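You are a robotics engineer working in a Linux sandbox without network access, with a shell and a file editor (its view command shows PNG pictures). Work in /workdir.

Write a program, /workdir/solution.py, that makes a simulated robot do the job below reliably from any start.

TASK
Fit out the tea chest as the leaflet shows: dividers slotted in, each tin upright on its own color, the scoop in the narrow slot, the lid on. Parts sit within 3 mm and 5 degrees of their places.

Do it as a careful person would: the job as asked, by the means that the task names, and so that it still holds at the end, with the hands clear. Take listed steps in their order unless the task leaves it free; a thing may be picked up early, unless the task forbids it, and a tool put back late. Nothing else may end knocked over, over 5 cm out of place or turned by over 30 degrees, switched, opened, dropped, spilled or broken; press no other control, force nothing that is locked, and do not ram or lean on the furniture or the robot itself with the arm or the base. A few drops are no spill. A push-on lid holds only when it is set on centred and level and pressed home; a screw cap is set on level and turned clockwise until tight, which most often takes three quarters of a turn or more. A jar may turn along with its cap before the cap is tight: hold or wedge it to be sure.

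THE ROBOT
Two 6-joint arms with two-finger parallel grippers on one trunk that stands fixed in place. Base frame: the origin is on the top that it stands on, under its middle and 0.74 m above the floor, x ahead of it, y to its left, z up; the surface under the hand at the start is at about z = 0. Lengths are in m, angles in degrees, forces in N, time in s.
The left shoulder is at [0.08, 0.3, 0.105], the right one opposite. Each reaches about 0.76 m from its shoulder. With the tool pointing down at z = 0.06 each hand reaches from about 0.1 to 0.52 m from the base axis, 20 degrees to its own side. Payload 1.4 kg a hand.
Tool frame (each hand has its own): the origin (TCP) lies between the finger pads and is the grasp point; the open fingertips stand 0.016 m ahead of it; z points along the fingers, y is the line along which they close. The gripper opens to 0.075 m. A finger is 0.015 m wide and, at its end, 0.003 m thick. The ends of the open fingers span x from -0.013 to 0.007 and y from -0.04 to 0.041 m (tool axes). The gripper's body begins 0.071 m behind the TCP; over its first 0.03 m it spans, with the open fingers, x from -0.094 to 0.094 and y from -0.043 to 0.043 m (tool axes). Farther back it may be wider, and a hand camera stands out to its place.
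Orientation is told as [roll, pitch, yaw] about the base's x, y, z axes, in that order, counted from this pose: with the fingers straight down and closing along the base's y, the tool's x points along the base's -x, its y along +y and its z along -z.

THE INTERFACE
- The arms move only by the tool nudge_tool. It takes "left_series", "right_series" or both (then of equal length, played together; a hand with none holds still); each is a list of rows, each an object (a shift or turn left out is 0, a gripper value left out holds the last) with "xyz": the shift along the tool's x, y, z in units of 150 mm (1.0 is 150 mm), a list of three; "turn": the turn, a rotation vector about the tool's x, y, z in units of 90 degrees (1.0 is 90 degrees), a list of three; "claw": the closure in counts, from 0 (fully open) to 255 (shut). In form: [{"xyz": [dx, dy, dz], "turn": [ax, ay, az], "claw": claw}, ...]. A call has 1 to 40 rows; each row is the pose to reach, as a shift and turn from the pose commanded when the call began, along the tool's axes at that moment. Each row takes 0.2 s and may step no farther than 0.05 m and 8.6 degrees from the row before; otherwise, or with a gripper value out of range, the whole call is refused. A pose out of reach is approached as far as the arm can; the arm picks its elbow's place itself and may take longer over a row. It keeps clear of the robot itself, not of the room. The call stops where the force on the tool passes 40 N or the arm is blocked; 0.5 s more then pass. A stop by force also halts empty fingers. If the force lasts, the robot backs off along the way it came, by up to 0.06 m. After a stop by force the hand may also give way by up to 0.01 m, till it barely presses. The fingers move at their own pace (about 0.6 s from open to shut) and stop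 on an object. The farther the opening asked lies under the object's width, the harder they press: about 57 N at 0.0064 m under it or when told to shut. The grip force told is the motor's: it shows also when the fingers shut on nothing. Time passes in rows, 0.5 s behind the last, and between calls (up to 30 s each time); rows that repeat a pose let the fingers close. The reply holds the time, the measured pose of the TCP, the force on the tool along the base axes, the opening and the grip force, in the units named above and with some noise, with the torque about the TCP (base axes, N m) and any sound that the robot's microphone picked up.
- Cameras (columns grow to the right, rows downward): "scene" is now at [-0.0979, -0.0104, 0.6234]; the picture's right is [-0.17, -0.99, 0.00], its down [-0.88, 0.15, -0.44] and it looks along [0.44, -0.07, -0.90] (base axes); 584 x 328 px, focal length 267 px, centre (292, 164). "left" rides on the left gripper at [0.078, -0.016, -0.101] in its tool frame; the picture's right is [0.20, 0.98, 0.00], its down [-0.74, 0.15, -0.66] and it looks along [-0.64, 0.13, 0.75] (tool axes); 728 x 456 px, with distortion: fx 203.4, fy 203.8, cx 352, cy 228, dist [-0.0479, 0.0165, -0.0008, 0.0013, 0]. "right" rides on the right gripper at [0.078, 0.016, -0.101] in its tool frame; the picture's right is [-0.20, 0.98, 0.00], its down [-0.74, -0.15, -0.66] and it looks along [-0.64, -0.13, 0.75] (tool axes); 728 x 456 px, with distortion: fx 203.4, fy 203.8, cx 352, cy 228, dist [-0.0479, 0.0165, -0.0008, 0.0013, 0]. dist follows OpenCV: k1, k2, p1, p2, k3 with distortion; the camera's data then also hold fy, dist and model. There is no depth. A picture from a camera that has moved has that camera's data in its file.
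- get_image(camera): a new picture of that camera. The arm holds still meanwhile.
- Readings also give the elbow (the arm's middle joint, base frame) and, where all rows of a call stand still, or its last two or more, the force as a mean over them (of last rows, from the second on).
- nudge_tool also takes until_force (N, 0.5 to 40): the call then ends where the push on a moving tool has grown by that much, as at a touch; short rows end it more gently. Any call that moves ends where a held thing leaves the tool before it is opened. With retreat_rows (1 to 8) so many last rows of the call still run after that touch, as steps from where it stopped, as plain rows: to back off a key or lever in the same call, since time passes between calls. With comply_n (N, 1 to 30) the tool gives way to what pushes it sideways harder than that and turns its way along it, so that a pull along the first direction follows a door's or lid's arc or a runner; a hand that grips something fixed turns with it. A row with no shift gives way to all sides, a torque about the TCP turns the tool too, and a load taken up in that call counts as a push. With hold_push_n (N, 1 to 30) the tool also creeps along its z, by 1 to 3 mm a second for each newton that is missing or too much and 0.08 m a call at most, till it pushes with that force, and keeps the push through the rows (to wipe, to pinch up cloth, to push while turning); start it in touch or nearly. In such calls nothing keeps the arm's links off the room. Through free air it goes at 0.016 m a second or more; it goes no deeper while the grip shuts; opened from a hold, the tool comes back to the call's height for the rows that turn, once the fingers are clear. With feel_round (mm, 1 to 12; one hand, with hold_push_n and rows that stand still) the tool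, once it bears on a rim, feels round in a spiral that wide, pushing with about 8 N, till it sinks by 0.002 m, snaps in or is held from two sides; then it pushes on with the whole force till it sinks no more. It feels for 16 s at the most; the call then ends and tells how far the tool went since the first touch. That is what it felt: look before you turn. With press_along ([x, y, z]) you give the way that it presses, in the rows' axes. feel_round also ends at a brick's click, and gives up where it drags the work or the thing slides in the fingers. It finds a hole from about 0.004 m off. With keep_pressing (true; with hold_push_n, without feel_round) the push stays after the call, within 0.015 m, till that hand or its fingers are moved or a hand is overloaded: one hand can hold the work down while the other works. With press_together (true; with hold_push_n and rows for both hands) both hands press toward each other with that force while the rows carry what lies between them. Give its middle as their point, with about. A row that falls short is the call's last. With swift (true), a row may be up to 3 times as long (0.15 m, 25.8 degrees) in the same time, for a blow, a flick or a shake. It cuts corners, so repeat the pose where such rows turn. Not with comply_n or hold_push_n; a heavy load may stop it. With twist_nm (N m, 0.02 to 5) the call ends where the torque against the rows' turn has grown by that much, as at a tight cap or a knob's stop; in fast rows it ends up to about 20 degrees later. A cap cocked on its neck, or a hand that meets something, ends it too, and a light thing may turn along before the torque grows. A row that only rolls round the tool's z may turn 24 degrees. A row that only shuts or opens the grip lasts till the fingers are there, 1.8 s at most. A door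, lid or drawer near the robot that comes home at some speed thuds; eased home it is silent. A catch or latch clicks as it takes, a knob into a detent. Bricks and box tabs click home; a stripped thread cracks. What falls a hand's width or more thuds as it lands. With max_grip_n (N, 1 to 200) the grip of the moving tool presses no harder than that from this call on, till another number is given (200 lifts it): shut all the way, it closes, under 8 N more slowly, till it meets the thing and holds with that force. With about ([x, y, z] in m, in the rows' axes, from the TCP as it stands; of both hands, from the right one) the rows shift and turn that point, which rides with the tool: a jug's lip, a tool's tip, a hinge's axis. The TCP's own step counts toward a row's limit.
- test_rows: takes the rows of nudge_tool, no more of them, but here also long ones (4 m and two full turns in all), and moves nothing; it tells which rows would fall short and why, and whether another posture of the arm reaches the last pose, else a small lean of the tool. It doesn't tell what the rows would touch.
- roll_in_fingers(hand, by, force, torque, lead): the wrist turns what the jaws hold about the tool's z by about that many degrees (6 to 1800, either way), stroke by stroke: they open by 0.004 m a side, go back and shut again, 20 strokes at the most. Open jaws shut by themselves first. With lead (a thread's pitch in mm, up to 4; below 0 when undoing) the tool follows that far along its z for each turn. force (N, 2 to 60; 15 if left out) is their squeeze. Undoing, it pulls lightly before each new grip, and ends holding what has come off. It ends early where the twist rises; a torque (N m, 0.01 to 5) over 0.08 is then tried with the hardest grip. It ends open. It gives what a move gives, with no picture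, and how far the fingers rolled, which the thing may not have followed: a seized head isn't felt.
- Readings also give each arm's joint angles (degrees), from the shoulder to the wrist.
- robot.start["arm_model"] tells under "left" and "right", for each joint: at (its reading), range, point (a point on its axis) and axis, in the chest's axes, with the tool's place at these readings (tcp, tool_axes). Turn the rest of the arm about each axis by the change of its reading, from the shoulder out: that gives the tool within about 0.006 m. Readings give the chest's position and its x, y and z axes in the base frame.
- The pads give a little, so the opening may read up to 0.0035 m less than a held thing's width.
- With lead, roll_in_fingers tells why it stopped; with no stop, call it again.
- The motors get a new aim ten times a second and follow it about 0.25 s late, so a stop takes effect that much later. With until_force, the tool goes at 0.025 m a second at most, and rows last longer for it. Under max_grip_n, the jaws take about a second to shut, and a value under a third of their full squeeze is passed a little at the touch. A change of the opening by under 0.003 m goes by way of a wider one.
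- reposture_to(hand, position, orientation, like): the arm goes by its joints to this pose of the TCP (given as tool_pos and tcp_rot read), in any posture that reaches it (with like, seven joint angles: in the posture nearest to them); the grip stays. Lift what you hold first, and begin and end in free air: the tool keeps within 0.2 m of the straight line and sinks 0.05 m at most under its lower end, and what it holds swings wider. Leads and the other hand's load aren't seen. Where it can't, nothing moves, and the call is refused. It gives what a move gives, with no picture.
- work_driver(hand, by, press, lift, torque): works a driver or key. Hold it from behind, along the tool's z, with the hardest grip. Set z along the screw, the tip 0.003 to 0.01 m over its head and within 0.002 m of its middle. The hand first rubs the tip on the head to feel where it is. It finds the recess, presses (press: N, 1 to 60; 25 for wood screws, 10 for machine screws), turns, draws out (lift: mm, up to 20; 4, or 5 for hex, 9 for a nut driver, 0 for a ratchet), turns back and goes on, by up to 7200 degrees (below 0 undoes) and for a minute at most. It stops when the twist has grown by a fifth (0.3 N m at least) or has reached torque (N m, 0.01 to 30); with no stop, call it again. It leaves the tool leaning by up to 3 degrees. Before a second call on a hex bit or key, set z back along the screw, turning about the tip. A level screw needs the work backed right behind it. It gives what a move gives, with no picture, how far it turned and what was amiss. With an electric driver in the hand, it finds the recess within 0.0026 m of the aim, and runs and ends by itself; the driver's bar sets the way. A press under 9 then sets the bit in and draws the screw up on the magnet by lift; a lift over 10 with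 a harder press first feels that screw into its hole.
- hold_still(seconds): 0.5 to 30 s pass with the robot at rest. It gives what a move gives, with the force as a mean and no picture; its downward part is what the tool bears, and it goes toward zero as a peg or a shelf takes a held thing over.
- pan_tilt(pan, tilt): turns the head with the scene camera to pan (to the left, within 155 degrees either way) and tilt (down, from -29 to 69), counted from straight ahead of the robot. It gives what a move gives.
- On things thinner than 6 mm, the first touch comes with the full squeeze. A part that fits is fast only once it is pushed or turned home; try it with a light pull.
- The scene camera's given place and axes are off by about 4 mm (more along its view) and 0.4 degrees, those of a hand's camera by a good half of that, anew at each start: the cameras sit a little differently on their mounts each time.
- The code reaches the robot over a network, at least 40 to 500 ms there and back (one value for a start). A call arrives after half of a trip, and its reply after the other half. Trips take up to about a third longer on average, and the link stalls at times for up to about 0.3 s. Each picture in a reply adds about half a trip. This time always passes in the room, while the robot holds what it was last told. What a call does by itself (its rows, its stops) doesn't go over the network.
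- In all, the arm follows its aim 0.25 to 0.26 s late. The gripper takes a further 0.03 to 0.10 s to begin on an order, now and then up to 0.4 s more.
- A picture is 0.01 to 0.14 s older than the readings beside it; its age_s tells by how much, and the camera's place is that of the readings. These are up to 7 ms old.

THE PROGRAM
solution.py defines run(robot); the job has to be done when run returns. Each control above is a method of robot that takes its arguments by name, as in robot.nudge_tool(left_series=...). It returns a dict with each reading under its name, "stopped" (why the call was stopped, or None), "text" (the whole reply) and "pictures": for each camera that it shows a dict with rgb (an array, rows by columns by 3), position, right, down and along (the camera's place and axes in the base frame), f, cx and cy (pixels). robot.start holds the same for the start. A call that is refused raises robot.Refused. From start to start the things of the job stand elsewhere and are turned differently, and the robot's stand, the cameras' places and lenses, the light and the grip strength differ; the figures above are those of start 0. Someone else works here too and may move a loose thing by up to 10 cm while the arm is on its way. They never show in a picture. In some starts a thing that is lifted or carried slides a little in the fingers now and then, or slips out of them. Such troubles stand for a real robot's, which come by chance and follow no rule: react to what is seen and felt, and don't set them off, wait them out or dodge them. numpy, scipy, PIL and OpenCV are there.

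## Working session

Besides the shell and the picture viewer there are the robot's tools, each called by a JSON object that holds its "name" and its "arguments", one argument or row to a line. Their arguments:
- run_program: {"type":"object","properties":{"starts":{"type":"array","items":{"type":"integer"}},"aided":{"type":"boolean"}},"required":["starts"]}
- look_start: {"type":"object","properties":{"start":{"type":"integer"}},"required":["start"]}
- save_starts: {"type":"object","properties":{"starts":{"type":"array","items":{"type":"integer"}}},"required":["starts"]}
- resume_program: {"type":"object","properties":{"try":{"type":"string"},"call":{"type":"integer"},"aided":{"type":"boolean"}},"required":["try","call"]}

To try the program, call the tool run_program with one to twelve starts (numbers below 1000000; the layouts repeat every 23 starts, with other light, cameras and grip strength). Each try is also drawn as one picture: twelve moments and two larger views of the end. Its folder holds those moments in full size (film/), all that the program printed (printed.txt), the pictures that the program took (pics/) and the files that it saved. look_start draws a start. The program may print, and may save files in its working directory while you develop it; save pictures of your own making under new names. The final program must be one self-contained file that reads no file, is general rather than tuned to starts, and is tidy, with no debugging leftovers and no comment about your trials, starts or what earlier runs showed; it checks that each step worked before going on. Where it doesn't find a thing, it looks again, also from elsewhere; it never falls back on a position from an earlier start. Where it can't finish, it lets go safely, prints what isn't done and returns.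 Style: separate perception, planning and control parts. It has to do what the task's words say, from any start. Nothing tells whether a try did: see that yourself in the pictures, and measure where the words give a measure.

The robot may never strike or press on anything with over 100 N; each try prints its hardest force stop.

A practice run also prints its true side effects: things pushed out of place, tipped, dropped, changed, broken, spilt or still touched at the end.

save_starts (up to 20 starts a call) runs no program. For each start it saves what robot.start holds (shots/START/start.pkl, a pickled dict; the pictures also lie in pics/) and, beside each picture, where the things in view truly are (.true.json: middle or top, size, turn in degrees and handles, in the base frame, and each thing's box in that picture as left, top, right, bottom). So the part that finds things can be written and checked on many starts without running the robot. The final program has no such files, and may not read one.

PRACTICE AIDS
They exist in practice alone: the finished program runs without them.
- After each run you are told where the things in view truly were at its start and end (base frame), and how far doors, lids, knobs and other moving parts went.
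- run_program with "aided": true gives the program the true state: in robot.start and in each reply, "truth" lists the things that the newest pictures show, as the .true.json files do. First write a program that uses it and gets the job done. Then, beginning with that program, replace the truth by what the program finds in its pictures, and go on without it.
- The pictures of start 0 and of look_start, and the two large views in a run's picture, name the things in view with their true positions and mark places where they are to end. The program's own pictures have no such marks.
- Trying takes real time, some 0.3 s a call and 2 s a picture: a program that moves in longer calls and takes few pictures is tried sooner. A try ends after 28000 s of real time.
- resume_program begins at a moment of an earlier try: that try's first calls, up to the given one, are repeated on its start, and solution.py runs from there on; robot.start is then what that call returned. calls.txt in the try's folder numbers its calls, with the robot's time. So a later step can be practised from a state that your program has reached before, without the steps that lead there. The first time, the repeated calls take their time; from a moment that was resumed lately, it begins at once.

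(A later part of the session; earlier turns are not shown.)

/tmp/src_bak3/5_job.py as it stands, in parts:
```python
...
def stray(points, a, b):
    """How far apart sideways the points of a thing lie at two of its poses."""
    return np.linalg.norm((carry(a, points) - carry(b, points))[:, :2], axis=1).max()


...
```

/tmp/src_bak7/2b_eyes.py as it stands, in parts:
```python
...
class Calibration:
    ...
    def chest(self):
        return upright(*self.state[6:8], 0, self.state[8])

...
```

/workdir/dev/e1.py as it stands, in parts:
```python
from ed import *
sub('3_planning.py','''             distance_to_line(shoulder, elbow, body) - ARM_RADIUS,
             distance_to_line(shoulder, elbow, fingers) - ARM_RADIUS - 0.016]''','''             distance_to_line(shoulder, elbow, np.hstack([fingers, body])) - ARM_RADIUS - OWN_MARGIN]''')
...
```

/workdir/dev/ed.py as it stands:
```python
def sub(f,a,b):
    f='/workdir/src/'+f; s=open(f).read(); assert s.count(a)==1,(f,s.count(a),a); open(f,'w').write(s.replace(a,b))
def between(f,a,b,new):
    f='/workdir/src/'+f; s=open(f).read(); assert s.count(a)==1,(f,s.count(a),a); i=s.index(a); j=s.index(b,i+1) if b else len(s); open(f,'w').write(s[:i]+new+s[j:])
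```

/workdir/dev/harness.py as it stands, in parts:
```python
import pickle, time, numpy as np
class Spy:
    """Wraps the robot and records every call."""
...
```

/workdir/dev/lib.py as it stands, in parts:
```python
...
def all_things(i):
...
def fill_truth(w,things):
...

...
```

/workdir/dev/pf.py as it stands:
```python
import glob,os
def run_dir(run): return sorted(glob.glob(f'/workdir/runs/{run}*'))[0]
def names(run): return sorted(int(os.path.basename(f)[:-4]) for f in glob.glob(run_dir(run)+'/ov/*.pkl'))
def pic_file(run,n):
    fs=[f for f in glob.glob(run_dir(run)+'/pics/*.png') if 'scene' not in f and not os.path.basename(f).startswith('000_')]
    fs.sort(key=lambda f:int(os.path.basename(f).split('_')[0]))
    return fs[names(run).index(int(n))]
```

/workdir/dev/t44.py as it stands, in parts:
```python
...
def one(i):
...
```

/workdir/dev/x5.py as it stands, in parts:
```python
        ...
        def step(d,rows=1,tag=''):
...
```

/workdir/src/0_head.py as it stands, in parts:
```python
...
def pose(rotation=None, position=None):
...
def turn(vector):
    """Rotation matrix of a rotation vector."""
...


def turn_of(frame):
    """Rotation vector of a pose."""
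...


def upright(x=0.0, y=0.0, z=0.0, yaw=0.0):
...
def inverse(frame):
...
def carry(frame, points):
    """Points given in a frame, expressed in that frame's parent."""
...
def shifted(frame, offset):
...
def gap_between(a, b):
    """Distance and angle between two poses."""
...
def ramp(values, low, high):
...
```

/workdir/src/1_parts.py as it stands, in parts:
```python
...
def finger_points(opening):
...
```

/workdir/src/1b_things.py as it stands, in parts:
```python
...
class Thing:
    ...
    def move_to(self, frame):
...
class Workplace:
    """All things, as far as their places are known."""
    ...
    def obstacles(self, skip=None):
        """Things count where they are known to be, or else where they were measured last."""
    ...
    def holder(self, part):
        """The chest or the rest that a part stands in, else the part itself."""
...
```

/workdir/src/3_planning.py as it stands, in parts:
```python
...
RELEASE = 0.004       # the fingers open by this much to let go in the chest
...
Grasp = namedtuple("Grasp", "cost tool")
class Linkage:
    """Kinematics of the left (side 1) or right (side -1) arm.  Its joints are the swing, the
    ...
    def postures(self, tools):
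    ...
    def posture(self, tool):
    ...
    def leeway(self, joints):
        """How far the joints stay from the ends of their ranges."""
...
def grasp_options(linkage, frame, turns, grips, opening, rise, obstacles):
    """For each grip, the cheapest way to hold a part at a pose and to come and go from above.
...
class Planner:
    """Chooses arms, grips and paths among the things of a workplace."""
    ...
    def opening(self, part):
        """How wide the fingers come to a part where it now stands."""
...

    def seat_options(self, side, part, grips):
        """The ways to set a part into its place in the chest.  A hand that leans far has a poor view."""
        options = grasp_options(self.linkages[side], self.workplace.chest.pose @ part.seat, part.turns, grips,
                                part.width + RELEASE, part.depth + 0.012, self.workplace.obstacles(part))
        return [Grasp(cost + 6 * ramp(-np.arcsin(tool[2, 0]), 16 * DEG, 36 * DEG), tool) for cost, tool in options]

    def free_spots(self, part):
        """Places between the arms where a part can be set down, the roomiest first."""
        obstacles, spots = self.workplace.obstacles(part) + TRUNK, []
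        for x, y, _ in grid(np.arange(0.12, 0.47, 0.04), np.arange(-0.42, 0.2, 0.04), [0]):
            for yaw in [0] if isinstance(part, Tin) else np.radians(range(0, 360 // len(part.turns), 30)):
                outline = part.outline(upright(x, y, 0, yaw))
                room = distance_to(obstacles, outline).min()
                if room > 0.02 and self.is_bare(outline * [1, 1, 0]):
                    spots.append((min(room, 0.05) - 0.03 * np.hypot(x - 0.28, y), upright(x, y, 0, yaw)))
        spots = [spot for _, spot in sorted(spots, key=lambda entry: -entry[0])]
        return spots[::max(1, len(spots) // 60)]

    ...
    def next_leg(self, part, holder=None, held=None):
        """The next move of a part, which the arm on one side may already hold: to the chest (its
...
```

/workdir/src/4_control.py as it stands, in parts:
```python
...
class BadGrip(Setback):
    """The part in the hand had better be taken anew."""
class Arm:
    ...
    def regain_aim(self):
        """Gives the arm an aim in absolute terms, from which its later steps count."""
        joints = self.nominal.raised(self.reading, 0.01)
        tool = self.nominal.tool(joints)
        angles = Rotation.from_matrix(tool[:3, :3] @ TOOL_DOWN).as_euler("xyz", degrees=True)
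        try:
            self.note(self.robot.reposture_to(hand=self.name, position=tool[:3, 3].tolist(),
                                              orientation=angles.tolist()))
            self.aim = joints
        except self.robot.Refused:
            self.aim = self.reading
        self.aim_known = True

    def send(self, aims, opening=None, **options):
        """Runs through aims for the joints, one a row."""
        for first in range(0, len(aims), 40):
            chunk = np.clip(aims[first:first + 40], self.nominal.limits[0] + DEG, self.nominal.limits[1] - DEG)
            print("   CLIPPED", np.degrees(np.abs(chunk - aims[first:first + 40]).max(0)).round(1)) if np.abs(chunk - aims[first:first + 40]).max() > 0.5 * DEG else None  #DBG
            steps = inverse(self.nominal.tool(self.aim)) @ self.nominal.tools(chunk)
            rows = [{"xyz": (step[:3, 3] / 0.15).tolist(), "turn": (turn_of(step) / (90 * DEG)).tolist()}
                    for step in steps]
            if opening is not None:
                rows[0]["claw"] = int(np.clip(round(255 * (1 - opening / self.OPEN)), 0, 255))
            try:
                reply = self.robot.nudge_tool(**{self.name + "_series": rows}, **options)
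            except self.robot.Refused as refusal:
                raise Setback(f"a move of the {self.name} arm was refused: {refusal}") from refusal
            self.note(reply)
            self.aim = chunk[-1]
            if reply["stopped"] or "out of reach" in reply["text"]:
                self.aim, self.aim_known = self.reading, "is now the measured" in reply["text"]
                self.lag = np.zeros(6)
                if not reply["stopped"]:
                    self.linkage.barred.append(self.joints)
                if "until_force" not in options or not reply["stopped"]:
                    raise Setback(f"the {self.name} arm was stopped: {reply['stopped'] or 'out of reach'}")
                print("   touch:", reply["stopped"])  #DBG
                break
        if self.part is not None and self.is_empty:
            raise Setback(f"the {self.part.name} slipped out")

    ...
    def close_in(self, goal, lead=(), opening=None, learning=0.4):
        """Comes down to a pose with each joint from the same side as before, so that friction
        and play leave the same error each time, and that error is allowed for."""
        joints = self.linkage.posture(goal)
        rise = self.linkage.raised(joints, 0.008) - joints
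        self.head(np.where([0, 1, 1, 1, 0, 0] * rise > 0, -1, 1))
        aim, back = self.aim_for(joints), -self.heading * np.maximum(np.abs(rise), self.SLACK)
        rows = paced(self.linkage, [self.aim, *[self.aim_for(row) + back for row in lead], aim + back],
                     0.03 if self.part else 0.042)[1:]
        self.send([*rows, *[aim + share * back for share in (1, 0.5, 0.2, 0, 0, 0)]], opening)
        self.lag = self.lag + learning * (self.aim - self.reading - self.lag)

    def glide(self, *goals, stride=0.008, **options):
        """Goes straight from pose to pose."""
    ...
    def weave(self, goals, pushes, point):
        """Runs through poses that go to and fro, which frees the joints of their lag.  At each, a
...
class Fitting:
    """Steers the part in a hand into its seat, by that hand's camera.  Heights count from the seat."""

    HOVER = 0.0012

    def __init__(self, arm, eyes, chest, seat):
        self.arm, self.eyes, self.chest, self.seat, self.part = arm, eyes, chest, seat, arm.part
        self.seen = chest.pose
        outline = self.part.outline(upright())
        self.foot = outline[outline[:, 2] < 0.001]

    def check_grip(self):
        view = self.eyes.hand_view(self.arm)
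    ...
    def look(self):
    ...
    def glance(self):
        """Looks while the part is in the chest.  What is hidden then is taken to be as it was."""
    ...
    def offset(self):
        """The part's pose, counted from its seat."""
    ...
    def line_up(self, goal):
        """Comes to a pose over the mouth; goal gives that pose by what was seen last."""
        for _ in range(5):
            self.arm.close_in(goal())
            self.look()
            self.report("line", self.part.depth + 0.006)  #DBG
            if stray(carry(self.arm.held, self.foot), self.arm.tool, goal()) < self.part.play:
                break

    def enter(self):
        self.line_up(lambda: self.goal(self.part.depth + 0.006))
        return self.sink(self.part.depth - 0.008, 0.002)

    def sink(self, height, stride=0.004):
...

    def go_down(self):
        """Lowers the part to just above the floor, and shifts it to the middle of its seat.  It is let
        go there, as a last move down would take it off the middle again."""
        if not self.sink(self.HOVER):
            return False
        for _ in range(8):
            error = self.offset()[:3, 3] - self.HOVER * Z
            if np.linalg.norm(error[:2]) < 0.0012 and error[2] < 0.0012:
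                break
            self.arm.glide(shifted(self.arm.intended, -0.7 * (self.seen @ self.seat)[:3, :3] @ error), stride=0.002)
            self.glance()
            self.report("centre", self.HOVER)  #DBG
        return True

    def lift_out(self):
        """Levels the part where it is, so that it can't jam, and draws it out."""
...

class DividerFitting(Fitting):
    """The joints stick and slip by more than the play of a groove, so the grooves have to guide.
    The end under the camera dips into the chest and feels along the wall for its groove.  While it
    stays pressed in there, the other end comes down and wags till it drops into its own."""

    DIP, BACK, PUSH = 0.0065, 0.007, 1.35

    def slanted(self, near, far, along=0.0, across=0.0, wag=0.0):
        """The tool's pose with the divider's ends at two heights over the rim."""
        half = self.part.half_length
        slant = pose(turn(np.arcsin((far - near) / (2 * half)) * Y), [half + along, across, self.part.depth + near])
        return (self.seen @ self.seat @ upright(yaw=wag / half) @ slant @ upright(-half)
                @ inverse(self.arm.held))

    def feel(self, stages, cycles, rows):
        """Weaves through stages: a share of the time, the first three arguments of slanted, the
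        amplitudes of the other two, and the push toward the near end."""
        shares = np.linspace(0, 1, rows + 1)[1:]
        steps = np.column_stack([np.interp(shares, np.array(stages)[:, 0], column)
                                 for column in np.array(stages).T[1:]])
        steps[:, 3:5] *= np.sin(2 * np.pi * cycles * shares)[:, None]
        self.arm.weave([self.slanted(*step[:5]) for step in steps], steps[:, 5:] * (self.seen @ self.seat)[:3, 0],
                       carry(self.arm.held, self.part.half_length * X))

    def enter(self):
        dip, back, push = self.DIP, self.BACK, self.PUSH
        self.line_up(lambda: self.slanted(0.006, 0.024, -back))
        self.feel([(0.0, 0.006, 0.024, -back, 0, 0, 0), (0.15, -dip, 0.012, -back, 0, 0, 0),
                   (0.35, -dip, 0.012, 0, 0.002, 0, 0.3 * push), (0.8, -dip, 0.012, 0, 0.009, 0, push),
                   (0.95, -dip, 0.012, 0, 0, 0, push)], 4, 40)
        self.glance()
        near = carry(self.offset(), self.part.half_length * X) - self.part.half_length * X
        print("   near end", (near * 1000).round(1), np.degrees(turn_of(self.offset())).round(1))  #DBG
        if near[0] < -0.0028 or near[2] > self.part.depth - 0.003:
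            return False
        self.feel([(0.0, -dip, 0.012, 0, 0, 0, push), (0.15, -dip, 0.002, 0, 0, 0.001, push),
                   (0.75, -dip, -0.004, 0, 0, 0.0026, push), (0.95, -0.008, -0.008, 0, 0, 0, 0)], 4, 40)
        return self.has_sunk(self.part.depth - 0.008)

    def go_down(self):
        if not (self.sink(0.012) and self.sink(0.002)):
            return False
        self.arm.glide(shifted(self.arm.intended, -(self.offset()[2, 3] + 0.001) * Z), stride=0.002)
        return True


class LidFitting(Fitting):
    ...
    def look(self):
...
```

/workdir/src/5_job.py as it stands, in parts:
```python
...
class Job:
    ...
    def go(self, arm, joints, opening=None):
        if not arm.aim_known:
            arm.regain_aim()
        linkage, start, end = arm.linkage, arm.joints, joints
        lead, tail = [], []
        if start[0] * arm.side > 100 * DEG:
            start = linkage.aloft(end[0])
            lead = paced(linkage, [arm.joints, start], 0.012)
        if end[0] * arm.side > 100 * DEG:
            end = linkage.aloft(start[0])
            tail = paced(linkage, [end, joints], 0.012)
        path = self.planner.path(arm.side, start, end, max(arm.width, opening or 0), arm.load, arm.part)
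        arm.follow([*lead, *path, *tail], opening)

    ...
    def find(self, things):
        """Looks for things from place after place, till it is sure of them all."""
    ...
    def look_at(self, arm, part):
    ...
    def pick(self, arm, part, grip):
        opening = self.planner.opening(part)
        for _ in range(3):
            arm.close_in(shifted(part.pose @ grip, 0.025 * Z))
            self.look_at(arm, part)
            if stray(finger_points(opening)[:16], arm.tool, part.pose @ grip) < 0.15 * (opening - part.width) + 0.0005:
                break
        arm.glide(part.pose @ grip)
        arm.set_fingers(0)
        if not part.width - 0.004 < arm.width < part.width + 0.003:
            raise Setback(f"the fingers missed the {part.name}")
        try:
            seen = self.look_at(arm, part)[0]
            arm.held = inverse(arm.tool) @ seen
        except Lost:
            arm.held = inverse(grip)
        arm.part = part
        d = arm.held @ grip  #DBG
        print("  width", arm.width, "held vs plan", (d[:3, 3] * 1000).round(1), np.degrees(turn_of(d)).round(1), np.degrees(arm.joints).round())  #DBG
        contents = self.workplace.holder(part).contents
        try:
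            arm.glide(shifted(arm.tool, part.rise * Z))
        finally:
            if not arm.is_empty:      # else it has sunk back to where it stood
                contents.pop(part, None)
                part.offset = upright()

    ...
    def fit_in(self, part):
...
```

```bash
cd /workdir/dev; sed -n 20,45p ../src/2b_eyes.py; for d in ../runs/042*; do awk '/near end/{n=$0} /sink 30/{s=$0} /^RESULT/{ if($5=="REV") print $2,$3,$4,$5,"ch",$8,$9, substr(n,12), ($4=="N"?"":substr(s,11,70))}' $d/trace.txt | tr -s ' ' | cut -c1-150; echo; done
```

```text
def merit(fit):
    return fit.points * fit.support ** 2


def stood_up(frame, height):
    """The upright pose on the table that keeps a thing's point at that height in place."""
    return upright(*carry(frame, height * Z)[:2], 0, yaw_of(frame))


class Calibration:
    """A Kalman filter for the offsets of an arm's joint readings, and for the chest's x, y and yaw
    as that arm finds them.  It learns from things that stand level on the table, and from seeing
    the same chest out of different postures.  The readings give the tool's true place in the home
    posture, so the arm's foot is shifted to make up for the offsets there."""

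    HOME = np.radians([0, 24.8, 73, 81.7, 0, 0])
    DRIFT = np.diag(np.r_[np.radians([0.01, 0.04, 0.04, 0.1, 0.1, 0.04]), 0.0002, 0.0002, 0.05 * DEG] ** 2)

    def __init__(self, side):
        self.nominal, self.linkage, self.state = Linkage(side), Linkage(side), np.zeros(9)
        self.doubt = np.diag(np.r_[np.radians([0.7, 1, 1, 2, 2, 3.5]), 1, 1, 1] ** 2)

    @property
    def offsets(self):
long A F REV ch 1.2 0.2 [-1. -0.4 31.9] [-0.5 6.8 -0.3] [-1.75 0.69 2.67] [-0.59 4.54 -0.26] top 9.5 chest [376.5 193.1] -
long B + REV ch 2.5 0.4 [-0.9 -0.6 31. ] [-0.4 7. -0.2] [-0.11 0.22 0.26] [-0.36 0.72 0.07] top 1.3 chest [379. 194.5] -
long C + REV ch 2.2 0.7 [-0.9 -0.7 31.1] [-0.4 6.8 -0.4] [-0.26 0.25 -0.5 ] [-0.41 0.88 0.09] top 0.8 chest [380.9 196. ] -
long D F REV ch 1.9 0.4 [-0.7 -0.6 32. ] [-0.3 6.8 -0.7] [-1.06 -1.79 2.46] [-0.45 4.19 1.04] top 8.8 chest [381.8 197.7] -
long A + REV ch 0.8 0.3 [-1.2 0.2 29.2] [0. 6.9 0.1] [-0.96 0.26 -1.1 ] [-0.36 0.61 0.06] top -0.2 chest [379.8 198.8] 
long B + REV ch 2.6 0.2 [-1.2 0.3 29.2] [-0.2 6.8 -0.1] [-0.23 -0.23 -0.67] [-0.42 0.93 0.39] top 0.7 chest [381.7 200.5] -
long C + REV ch 2.9 0.9 [-1.1 0.1 29.2] [-0.2 6.8 -0.4] [-0.1 0.04 -0.1 ] [-0.43 0.66 0.08] top 0.9 chest [384.1 202.3] -
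long D F REV ch 1.7 0.0 [-1. 0.3 29.9] [-0.6 6.7 0.3] [-0.78 -1.79 2.63] [-0.82 3.92 1.21] top 8.6 chest [385.3 203.6] -
long D F REV ch 2.1 0.7 [-1.1 -0.6 31.6] [-0.2 6.6 -0.8] [-0.4 -2.62 2.6 ] [-0.82 3.58 1.25] top 8.0 chest [383. 206.7] -
long C F REV ch 2.2 0.7 [-0.5 -0.5 31.8] [-0. 6.5 -0.5] [-0.47 -1.65 3.06] [-1.03 3.48 0.68] top 8.3 chest [385. 208.2] -
long B + REV ch 0.5 0.3 [ 2.1 -1.1 31.6] [-0.3 6.1 -0.4] [ 1.46 -1.67 1.7 ] [-0.84 0.2 0.37] top 2.0 chest [382.8 206.6] -
long D + REV ch 1.5 0.3 [ 1. -1.2 31. ] [-0.1 6.9 -0.6] [ 2.21 -3.59 2.83] [-1.02 -0.21 1.42] top 3.2 chest [383.8 208.7] -
first A + REV ch 0.9 0.2 [-1.7 -0.7 28.6] [-0.4 10.4 0. ] [-0.06 -0.55 -0.88] [ 0.09 0.76 -0.09] top -0.1 chest [382.9 213.4] 
first B + REV ch 1.6 0.1 [-1.4 -0.4 29.8] [-0.3 9.9 0.2] [-0.03 -0.2 -1.15] [-0.05 1.09 -0.43] top -0.1 chest [382.6 212.3] 
first C + REV ch 1.9 0.7 [-1.4 -0.5 29. ] [-0.5 9.8 0.4] [-0.05 -0.38 -1.21] [-0.04 1.11 -0.19] top -0.1 chest [382.2 210.7] 
first D + REV ch 1.6 0.1 [-1.4 -0.6 28.5] [-0.4 10. -0.1] [0.27 0.2 1.45] [0.44 0.24 0.15] top 1.7 chest [382.4 209.4] -159.2

long A + REV ch 0.7 1.0 [-0.1 0.2 31.3] [-0.6 6.7 0.2] [-0.18 0.15 -1.71] [-0.26 0.38 0.24] top -1.1 chest [263.2 -20.3] 
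long B + REV ch 1.6 0.6 [-0. 0.4 31.3] [-0.2 6.5 0.3] [ 0.29 0.44 -1.15] [-0.63 0.69 0.15] top -0.1 chest [261.9 -19.8] 
long C + REV ch 1.7 0.5 [-0. 0.4 30.8] [-0.3 6.6 0.3] [ 0.08 0.4 -0.39] [-0.21 0.63 0.09] top 0.6 chest [261.3 -18.6] 8
long D + REV ch 2.6 0.0 [ 0. 0.1 31.1] [-0.3 6.8 0.1] [ 0.29 0.32 -1.5 ] [0.08 0.3 0.34] top -1.0 chest [259.5 -17.1] 81.
long A + REV ch 2.7 0.8 [-0.5 0.7 28.8] [-0.4 6.8 0.6] [ 0.25 0.37 -1.32] [-0.67 0.28 0.17] top -0.9 chest [263.3 -17.3] 
long B + REV ch 4.0 0.0 [-0.5 0.6 28.6] [-0.1 6.9 -0.1] [ 0.54 0.12 -0.71] [-0.19 0.71 0.34] top 0.4 chest [260.1 -14.6] 8
long C + REV ch 2.7 0.2 [-0.3 0.6 29.4] [-0.2 6.7 0.3] [ 0.66 0.11 -0.38] [-0.53 0.49 0.29] top 0.4 chest [258.7 -12.6] 8
long D + REV ch 2.5 0.2 [-0.3 0.7 28.9] [-0.1 6.8 0.3] [ 0.61 0.41 -1.84] [0.44 0.52 0.21] top -1.0 chest [256.4 -10.5] 82.
long B + REV ch 1.5 0.5 [-0.1 0.2 32.4] [-0.3 6.4 0.4] [-0.31 0.43 -1.67] [-0.35 0.5 0.03] top -0.9 chest [257.8 -9.6] 
first A F REV ch 0.5 0.2 [-1.1 0. 29.4] [-0.1 10. -0.1] [-0.08 1.34 3.3 ] [ 1.03 3.25 -0.52] top 6.6 chest [262.8 -14. ] 8
first B + REV ch 0.4 0.4 [-0.5 -0.2 29.9] [ 0.1 9.9 -0.4] [ 0.6 -0.03 -0.99] [ 0.29 1. -0.32] top 0.0 chest [264. -14.5] 8
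first C + REV ch 0.4 0.1 [-0.3 0.2 30.5] [ 0. 10.1 -0.2] [ 0.77 -0.09 -0.53] [ 0.16 1.04 -0.26] top 0.5 chest [264.7 -15.5] 8
first D + REV ch 0.3 0.1 [-0.6 -0.3 28.9] [-0.2 10. -0.3] [ 0.95 -0.09 1. ] [0.7 0.7 0.02] top 1.7 chest [265.3 -15.8] 83.8
first D + REV ch 1.4 0.4 [-0.8 0.1 30.5] [ 0.1 10.2 0.2] [0.53 0.12 1.66] [0.8 0.81 0.01] top 2.5 chest [261.5 -17.8] 83.6

long A + REV ch 0.5 0.5 [-0.6 0.5 30. ] [-0. 7.1 -0.1] [ 0.08 0.32 -2.57] [-0.23 0.58 0.22] top -1.7 chest [386.1 -7. ] 
long B F REV ch 2.1 0.3 [-0.6 0.3 29.9] [-0.3 7.2 -0.2] [-0.57 -2.4 4.24] [-1.49 3. 1.23] top 8.8 chest [384.8 -4.9] 8
long C + REV ch 3.3 0.8 [-1. 0.3 28.6] [-0. 7. -0.3] [-0.29 0.35 -1.59] [-0.18 0.83 0.25] top -0.3 chest [384. -1.3] 
long D + REV ch 4.5 0.6 [-0.5 -0. 32.6] [-0.4 6.7 -0.3] [ 0.04 0.44 -2.27] [0.31 0.33 0.29] top -1.8 chest [381.5 2.7] 91.
first A + REV ch 1.4 0.3 [-1.1 0.1 30.1] [-0.3 10. -0.2] [ 0.14 -0.63 -2.94] [0.6 0.56 0.01] top -2.3 chest [382.5 -1.9] 89.
first B + REV ch 0.6 0.1 [-1.1 -0.6 29.7] [-0.2 9.9 -0. ] [-0.18 -0.24 -1.79] [ 0.5 1.03 -0.36] top -0.7 chest [382.5 -2.2] 
first C + REV ch 0.3 0.1 [-0.7 -0.1 31.7] [ 0.1 10.1 -0.3] [-0.11 -0.36 -2.79] [ 0.47 1.3 -0.26] top -1.5 chest [383. -2.1] 
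first D + REV ch 1.4 0.7 [-1.2 -0.7 28.7] [-0.5 10.1 -0.4] [ 0.29 -0.24 1.97] [ 1.29 0.33 -0.34] top 2.4 chest [384.6 -2.1] 9

first A + REV ch 3.5 0.5 [-0.7 0.8 32.8] [-0.9 9.7 0.5] [-0.11 0.2 -3.2 ] [-0.52 0.64 0.57] top -2.5 chest [361.5 26.6] 
first B + REV ch 3.1 0.2 [-1.2 0.8 29.9] [-0.7 10.1 0.4] [-0.17 0.51 -1.2 ] [-0.45 1.09 0.14] top -0.1 chest [365. 27.2] 
first C + REV ch 3.9 0.0 [-0.5 0.8 32.7] [-0.6 9.6 0.3] [ 0.11 0.5 -1.92] [-0.68 0.92 0.28] top -1.0 chest [369.3 27.2] 
first D N REV ch 4.7 1.2 [-3.9 6.3 33.1] [-0.1 10. 1.2] 


long A + REV ch 1.9 0.4 [-0.5 0.1 29.3] [-0.2 7. -0.3] [-0.33 0.34 -2.7 ] [-0.08 0.25 0.18] top -2.3 chest [385. -6.1] 
long B + REV ch 3.5 0.0 [-0.4 0. 30. ] [-0.1 6.8 -0.1] [ 0.26 0.54 -1.66] [-0.48 0.85 0.17] top -0.4 chest [383.5 -2.3] 
long C + REV ch 1.6 0.0 [-0.7 0.3 28.2] [ 0.1 7.3 -0.3] [ 0.12 0.44 -1.21] [-0.4 0.74 0.26] top -0.1 chest [382.1 -0.9] 
long D + REV ch 3.0 0.0 [ 0. 0.1 32.4] [-0.5 6.6 -0.2] [-0.02 0.68 -3.14] [0.78 0.07 0.19] top -3.0 chest [380.1 1. ] 90.

long B + REV ch 5.5 1.9 [ 0.1 -1.1 19.9] [ 1.6 6.5 -1.1] [ 1.35 -0.3 -8.91] [1.3 0.14 0.04] top -8.6 chest [361.2 35.8] -98
first A + REV ch 2.9 0.6 [-2.1 0.5 33.9] [-0.9 10.4 0.4] [-1.48 0.56 -2.7 ] [-0.4 0.91 0.3 ] top -1.8 chest [358.1 25.9] 
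first B + REV ch 3.2 0.0 [-2.5 0.8 31.2] [-0.6 10.2 0.3] [-1.47 0.32 -1.61] [-0.59 1.49 0.05] top -0.1 chest [361.4 26.8] 
first C F REV ch 5.2 1.0 [-2.5 0.8 31. ] [-0.8 10.3 0.8] [-2.3 0.46 1.45] [-0.86 3.59 0.42] top 5.1 chest [366.8 26.3] -
first D + REV ch 8.8 0.0 [-2.4 0.4 34.9] [-0.9 9.6 0.4] [-2.73 0.32 -1.07] [0.58 0.66 0.03] top -0.4 chest [375.8 25.7] -10

first A N REV ch 3.9 0.5 [-3.1 0.6 23.4] [ 0.3 11.6 -0. ] 
first B N REV ch 5.8 0.9 [-3.2 0.5 23.2] [ 0.5 11.3 -0.5] 
first C N REV ch 8.3 0.7 [-3.1 0.4 22.8] [-0.5 10.7 -0.3] 
```

```bash
cd /workdir/dev; cp -r ../src /tmp/src_bak10; cat > /tmp/e.py <<'E'
from ed import *
between('4_control.py','class DividerFitting(Fitting):','    def go_down(self):\n        if not (self.sink(0.012)','''class DividerFitting(Fitting):
    """The joints stick and slip by more than the play of a groove, so the grooves have to guide.
    The near end dips into the chest and feels along the wall for its groove.  While it stays
    pressed in there, the far end comes down and wags till it drops into its own."""

    ATTEMPTS = 9
    DIP, LIFT, BACK, PUSH = 0.0075, 0.013, 0.007, 1.35
    WAGS = [(0.003, -0.004, 0.009), (0.002, -0.0065, 0.012), (0.003, -0.005, 0.007)]      # from, to, how wide

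    way = upright()      # turns the near end of the divider to its x axis

    def slanted(self, near, far, along=0.0, across=0.0, wag=0.0):
        """The tool's pose with the divider's ends at two heights over the rim."""
        half = self.part.half_length
        slant = turn(wag / (2 * half) * Z) @ turn(np.arcsin((far - near) / (2 * half)) * Y)
        return (self.seen @ self.seat @ self.way @ pose(slant, [half + along, across, self.part.depth + near])
                @ upright(-half) @ self.way @ inverse(self.arm.held))

    def poised(self):
        return self.slanted(0.006, 0.024, -self.BACK)

    def choose_ends(self, attempt):
        """The wrist yields best at the camera's side, so that end is mostly left to be the far one."""
        yaws = (np.pi, 0) if (self.arm.held[0, 0] > 0) == (attempt % 3 < 2) else (0, np.pi)
        for yaw in yaws:
            self.way = upright(yaw=yaw)
            if self.arm.linkage.leeway(self.arm.linkage.posture(self.poised())) > 2 * DEG:
                print("   END", "REV" if (self.arm.held @ self.way)[0, 0] < 0 else "cam", round(self.arm.linkage.leeway(self.arm.linkage.posture(self.poised())) / DEG), "pitch", round(np.arcsin(self.arm.held[0, 2]) / DEG, 1))  #DBG
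                return
        raise BadGrip(f"the {self.part.name} can't be slanted over the chest")

    def feel(self, stages, cycles):
        """Weaves through stages: a share of the time, the first three arguments of slanted, the
        amplitudes of the other two, and the push toward the near end.  Tells how far both ends
        then are from their places at the rim."""
        shares = np.linspace(0, 1, 41)[1:]
        steps = np.column_stack([np.interp(shares, np.array(stages)[:, 0], column)
                                 for column in np.array(stages).T[1:]])
        steps[:, 3:5] *= np.sin(2 * np.pi * cycles * shares)[:, None]
        ends = np.outer([1, -1], self.part.half_length * X)
        self.arm.weave([self.slanted(*step[:5]) for step in steps],
                       steps[:, 5:] * (self.seen @ self.seat @ self.way)[:3, 0],
                       carry(self.arm.held @ self.way, ends[0]))
        self.glance()
        print("   ends", *((carry(self.way @ self.offset() @ self.way, ends) - ends - self.part.depth * Z) * 1000).round(1), "roll", round(turn_of(self.offset())[0] / DEG, 1), "chest", (self.chest.pose[:2, 3] * 1000).round(1))  #DBG
        return carry(self.way @ self.offset() @ self.way, ends) - ends - self.part.depth * Z

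    def enter(self, attempt):
        dip, lift, back, push = -self.DIP, self.LIFT, -self.BACK, self.PUSH
        self.choose_ends(attempt)
        self.line_up(self.poised)
        near, far = self.feel([(0.0, 0.006, 0.024, back, 0, 0, 0), (0.15, dip, lift, back, 0, 0, 0),
                               (0.33, dip, lift, 0, 0.004, 0, 0.4 * push), (0.8, dip, lift, 0, 0.01, 0, push),
                               (0.95, dip, lift, 0, 0, 0, push)], 4 * (-1) ** attempt)
        if abs(near[1]) > 0.002 or near[0] > 0.003 or near[2] > -0.003:
            return False
        dip, sag = dip + 0.7 * (dip - near[2]), 0.7 * (lift - far[2])
        for high, low, wag in self.WAGS:
            near, far = self.feel([(0.0, dip, far[2] + sag, 0, 0, 0, push), (0.1, dip, high + sag, 0, 0, wag, push),
                                   (0.85, dip, low + sag, 0, 0, wag, push), (1.0, dip, low + sag, 0, 0, 0, push)],
                                  3 * (-1) ** attempt)
            if abs(near[1]) > 0.002 or far[2] < -0.002:
                break
        return max(near[2], far[2]) < -0.002

''')
sub('4_control.py','''    HOVER = 0.0012
''','''    ATTEMPTS, HOVER = 5, 0.0012
''')
sub('4_control.py','''    def enter(self):
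        self.line_up(lambda: self.goal(self.part.depth + 0.006))''','''    def enter(self, attempt):
        self.line_up(lambda: self.goal(self.part.depth + 0.006))''')
sub('4_control.py','''        for _ in range(5):
            if self.enter() and self.go_down():''','''        for attempt in range(self.ATTEMPTS):
            if self.enter(attempt) and self.go_down():''')
sub('4_control.py','''                self.aim, self.aim_known = self.reading, "is now the measured" in reply["text"]
                self.lag = np.zeros(6)
''','''                self.aim, self.aim_known, self.lag = self.reading, False, np.zeros(6)
''')
sub('4_control.py','''        and play leave the same error each time, and that error is allowed for."""
''','''        and play leave the same error each time, and that error is allowed for."""
        self.regain_aim()
''')
sub('4_control.py','''        """Gives the arm an aim in absolute terms, from which its later steps count."""
''','''        """Steps count from the arm's aim.  At first and after a stop, that is set in absolute terms."""
        if self.aim_known:
            return
''')
sub('4_control.py','''        self.aim_known = True

    def send''','''        self.aim_known, self.lag = True, self.heading * self.FRICTION

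    def send''')
sub('5_job.py','''        if not arm.aim_known:
            arm.regain_aim()
''','''        arm.regain_aim()
''')
sub('5_job.py','''        opening = self.planner.opening(part)
        for _ in range(3):
            arm.close_in(shifted(part.pose @ grip, 0.025 * Z))
            self.look_at(arm, part)
            if stray(finger_points(opening)[:16], arm.tool, part.pose @ grip) < 0.15 * (opening - part.width) + 0.0005:
                break
        arm.glide(part.pose @ grip)
''','''        holder, opening, goal = self.workplace.holder(part), self.planner.opening(part), part.pose @ grip
        for _ in range(3):
            arm.close_in(shifted(goal, 0.025 * Z))
            seen = self.look_at(arm, part)[0]
            goal = (part.pose if holder is part else seen) @ grip
            if stray(finger_points(opening)[:16], arm.tool, goal) < 0.15 * (opening - part.width) + 0.0005:
                break
        arm.glide(goal)
''')
sub('5_job.py','''        contents = self.workplace.holder(part).contents
''','')
sub('5_job.py','''                contents.pop(part, None)
                part.offset''','''                holder.contents.pop(part, None)
                part.offset''')
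between('3_planning.py','    def seat_options(','    def free_spots','''    def seat_options(self, side, part, grips):
        """The ways to set a part into its place in the chest.  A hand that leans far has a poor view,
        and a divider needs leeway to be slanted."""
        linkage, rise = self.linkages[side], part.depth + 0.012
        options = grasp_options(linkage, self.workplace.chest.pose @ part.seat, part.turns, grips,
                                part.width + RELEASE, rise, self.workplace.obstacles(part))
        costs, tools = map(np.array, zip(*options))
        costs += 6 * ramp(-np.arcsin(tools[:, 2, 0]), 16 * DEG, 36 * DEG)
        if isinstance(part, Divider):
            slanted = upright(z=rise) @ tools @ pose(turn(0.01 / part.half_length * Y))
            costs += 2.5 * ramp(linkage.leeway(linkage.postures(slanted)), 16 * DEG, 0)
        return [Grasp(*option) for option in zip(costs, tools)]

''')
E
python3 /tmp/e.py; cat t44.py
```

```text
"""plan all layouts from truth"""
from lib import *
import lib,io,contextlib
from multiprocessing import Pool
def one(i):
    w=Workplace(); fill_truth(w,all_things(i)); P=Planner(w,{s:Linkage(s) for s in (1,-1)},lambda p:True); out=[]
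    for part in w.parts:
        if part.pose is None or w.chest.pose is None: out.append('  ?  '); w.rest.contents.pop(part,None); continue
        s=io.StringIO()
        try:
            with contextlib.redirect_stdout(s): leg=P.next_leg(part)
            t=s.getvalue().split(); out.append(('L' if leg.side>0 else 'R')+('*' if leg.end is not None else ' ')+f'{float(t[-1]):4.1f}')
        except Setback: out.append('FAIL  ')
        w.rest.contents.pop(part,None); w.chest.contents[part]=part.seat; w.chest.move_to(w.chest.pose)
    return f'{i:2d} '+' | '.join(out)
if __name__=='__main__':
    with Pool(2) as p: print('\n'.join(p.map(one,range(23))))Traceback (most recent call last):
  File "/tmp/e.py", line 1, in <module>
    from ed import *
ModuleNotFoundError: No module named 'ed'
```

```bash
cd /workdir/dev; PYTHONPATH=. python3 /tmp/e.py && cat > t54.py <<'E'
"""plan the dividers of all layouts from truth: tilt and leeway for the slant"""
from lib import *
import lib,io,contextlib
from multiprocessing import Pool
def one(i):
    w=Workplace(); fill_truth(w,all_things(i)); P=Planner(w,{s:Linkage(s) for s in (1,-1)},lambda p:True); out=[]
    for part in w.dividers:
        if part.pose is None or w.chest.pose is None: out.append('  ?  '); w.rest.contents.pop(part,None); continue
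        s=io.StringIO()
        try:
            with contextlib.redirect_stdout(s): leg=P.next_leg(part)
            t=s.getvalue().split(); grip=inverse(part.pose)@leg.start
            tool=P.seat_options(leg.side,part,grip[None])[0].tool; L=P.linkages[leg.side]
            sl=upright(z=0.05)@tool@pose(turn(0.01/part.half_length*Y))
            out.append(('L' if leg.side>0 else 'R')+('*' if leg.end is not None else ' ')+f'{float(t[-1]):4.1f} tilt {-np.degrees(np.arcsin(tool[2,0])):4.0f} lee {np.degrees(L.leeway(L.posture(sl))):4.0f} {np.degrees(L.posture(tool)).round().astype(int)}')
        except Setback: out.append('FAIL  ')
        w.rest.contents.pop(part,None); w.chest.contents[part]=part.seat; w.chest.move_to(w.chest.pose)
    return f'{i:2d} '+' | '.join(out)
if __name__=='__main__':
    with Pool(2) as p: print('\n'.join(p.map(one,range(23))))
E
time python3 t54.py
```

```text
 0 R  0.1 tilt   -0 lee   17 [ 48  -6 131  56   0 -43] | R  1.4 tilt    6 lee   18 [ 26 -10 133  51   3  25] | R  2.1 tilt   -0 lee   15 [ 35   2 123  55   0  34]
 1 L  0.3 tilt   12 lee   21 [-21  18 103  50  -7 -37] | L  2.2 tilt   12 lee   14 [-22  25  92  55   9  50] | L  1.8 tilt   12 lee   18 [-28  16 105  50   8  44]
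 2 R  0.1 tilt    6 lee   20 [ 11   1 123  50   1   5] | R  1.4 tilt   -0 lee   18 [ 28  -5 130  55   0 -68] | R  1.4 tilt   -0 lee   19 [ 24   6 118  56   0 -72]
 3 R  0.3 tilt   -0 lee   18 [ 49 -10 134  56   0 -58] | R  1.5 tilt    6 lee   18 [ 27  -8 132  51   1  10] | R  1.5 tilt    6 lee   18 [ 40  -4 128  51   2  23]
 4 L  0.5 tilt   12 lee   22 [-29  14 107  49   7  37] | L  3.4 tilt   18 lee   24 [-24   9 114  44 -13 -45] | L  6.1 tilt   18 lee   21 [-30  19 102  48 -14 -52]
 5 R  0.4 tilt    6 lee   15 [50 23 96 58  5 58] | R  2.4 tilt   12 lee   13 [ 52  26  92  52  -6 -30] | R  2.2 tilt   12 lee   16 [ 59  20 100  49  -5 -22]
 6 R  0.1 tilt   -0 lee   16 [ 32  12 111  57   0 -48] | R  1.6 tilt    6 lee   14 [ 25  16 106  54   3  35] | R  1.4 tilt    6 lee   16 [ 16  10 113  52   3  26]
 7 L  0.2 tilt    6 lee   19 [-40  10 113  53   4  47] | L  1.4 tilt    6 lee   16 [-27  10 113  52  -3 -29] | L  1.7 tilt    6 lee   14 [-36  17 104  54  -4 -38]
 8 R  0.2 tilt    6 lee   16 [ 59  20 101  54  -2 -24] | R  1.5 tilt    6 lee   16 [ 48  15 107  55   5  55] | R  2.1 tilt   12 lee   16 [56 22 96 56 11 62]
 9 L  0.3 tilt    6 lee   20 [-23  -7 130  51  -3 -33] | L  1.5 tilt    6 lee   18 [-40  -9 132  52   4  39] | L  1.4 tilt   -0 lee   15 [-33   4 120  55   0  46]
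10 R  0.5 tilt   -6 lee   16 [  67   36   79   65    6 -100] | L  2.0 tilt   12 lee   17 [-46  19 101  53  10  56] | L  1.9 tilt   12 lee   21 [-52   9 114  50   9  51]
11 R  1.1 tilt   12 lee   12 [ 45  33  81  58  -8 -44] | R  3.1 tilt   12 lee    8 [39 32 82 56  8 39] | R  4.4 tilt   12 lee   -4 [44 42 66 63  8 44]
12 L  0.3 tilt   12 lee   25 [-26   4 120  45  -4 -19] | L  1.9 tilt   12 lee   22 [-34   1 123  51  11  62] | L  1.6 tilt    6 lee   17 [-33  14 108  55   5  64]
13 R  0.2 tilt   -0 lee   17 [ 22  14 109  57   0 -63] | R  1.9 tilt   12 lee   19 [ 18  14 108  47   5  23] | R  1.8 tilt   12 lee   20 [  9  10 112  45   3  13]
14 R  0.1 tilt    6 lee   18 [  2  14 109  52  -2 -21] | R  1.6 tilt    6 lee   16 [ -5  19 102  57   5  62] | R  1.4 tilt   -0 lee   15 [-13  12 112  57   0  54]
15 R  0.1 tilt   -0 lee   16 [  8  -5 129  55   0  17] | R  1.4 tilt   -0 lee   16 [ 32 -12 136  57   0 -49] | R  1.3 tilt   -0 lee   17 [ 24  -2 127  55   0 -57]
16 L  4.5 tilt   24 lee   33 [-34   7 117  38 -16 -41] | L  7.6 tilt   24 lee   30 [-32   6 118  39  18  45] | L  7.5 tilt   24 lee   26 [-26  16 106  43  19  52]
17 R  0.3 tilt    6 lee   18 [ 57  16 105  56   5  61] | R  1.9 tilt   12 lee   17 [ 59  19 101  49  -5 -27] | R  2.1 tilt   12 lee   19 [ 67  14 108  47  -4 -18]
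18 L  1.3 tilt   12 lee   11 [-41  34  79  61  11  62] | L  3.3 tilt   18 lee   15 [-36  29  88  47  -7 -22] | L  4.9 tilt   18 lee    9 [-43  35  78  51  -9 -29]
19 R  0.4 tilt   -0 lee   16 [ 20   3 121  55   0  14] | R  1.3 tilt   -0 lee   18 [ 33   5 120  55   0 -63] | R  1.3 tilt   -0 lee   17 [ 40  -6 130  56   0 -56]
20 R  0.8 tilt   -0 lee   16 [  0  -9 133  56   0   4] | R  1.6 tilt   -0 lee   14 [ 25 -22 142  60   0 -61] | R  1.4 tilt   -0 lee   18 [ 17  -9 133  56   0 -69]
21 R  1.4 tilt   18 lee   18 [67 31 84 49  9 30] | R  3.0 tilt   -6 lee   12 [ 55  36  78  64  -6 109] | R  3.2 tilt   12 lee    8 [ 71  34  79  60 -10 -54]
22 R  0.1 tilt    6 lee   19 [  8  11 112  51   0   1] | R  1.3 tilt   -0 lee   20 [ 22   3 121  55   0 -75] | R  1.4 tilt   -0 lee   18 [ 19  15 108  57   0 -78]
real	0m2.516s
user	0m4.378s
sys	0m0.144s
```

```bash
cd /workdir/dev; cat > exp_div.py <<'E'
"""experiment: the divider's entry, repeated"""
import debug, lib
from lib import *
def insert(self):
    self.arm.close_in(self.goal(self.part.depth + 0.022)); self.look()
    plan=([0,1,0,1,2,5,0,1] if self.part.name.startswith('long') else [0,1,2,3]) if not getattr(self.part,'tested',0) else []
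    self.part.tested=1
    for k,a in enumerate(plan+list(range(6))):
        c0=self.chest.pose
        r=self.enter(a)
        print('RESULT',self.part.name[:5],a,'+' if r else '-','REV' if (self.arm.held @ self.way)[0, 0] < 0 else 'cam','chest',round(gap_between(c0,self.chest.pose)[0]*1000,1),round(gap_between(c0,self.chest.pose)[1]/DEG,1))
        if k>=len(plan) and r and self.go_down(): return
        self.lift_out()
    raise BadGrip('no')
def main(robot):
    DividerFitting.insert=insert
    job=Job(robot); w=job.workplace
    job.find([job.chest,w.lid,w.rest,*w.tins,w.scoop])
    for p in w.dividers:
        print('==',p.name); job.fit_in(p)
E
cat ../solution.py; cat > t55.py <<'E'
import glob,sys,re,collections
tot=collections.defaultdict(str)
for d in sorted(glob.glob(f'/workdir/runs/{sys.argv[1]}*')):
    s='';n=0;lee=''
    for l in open(d+'/trace.txt'):
        if l.startswith('  seat'): s+='\n    '+l.strip()[4:]+' '
        if 'SETBACK' in l: s+=' {'+l.strip()[8:50]+'} '
        if 'CLIPPED' in l: s+='^'
        if 'touch' in l: s+='T'
        if l.startswith('   END'): n=0; t=l.split(); end=t[1]; pitch=t[4]
        if l.startswith('   ends'): n+=1
        if l.startswith('RESULT'):
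            t=l.split(); r=str(n-1) if t[3]=='+' else ('N' if n==1 else 'F'); s+=f"{r}{t[4][0]}({pitch},{float(t[6]):.0f}) "; tot[t[1],t[4]]+=r
    print(d.split('/')[-1],s)
for k in sorted(tot): print(k,{c:tot[k].count(c) for c in '123NF'})
E
```

```text
import sys; sys.path.insert(0,'/workdir/dev')
import debug, exp_div
def run(robot): debug.go(robot, exp_div.main)
```

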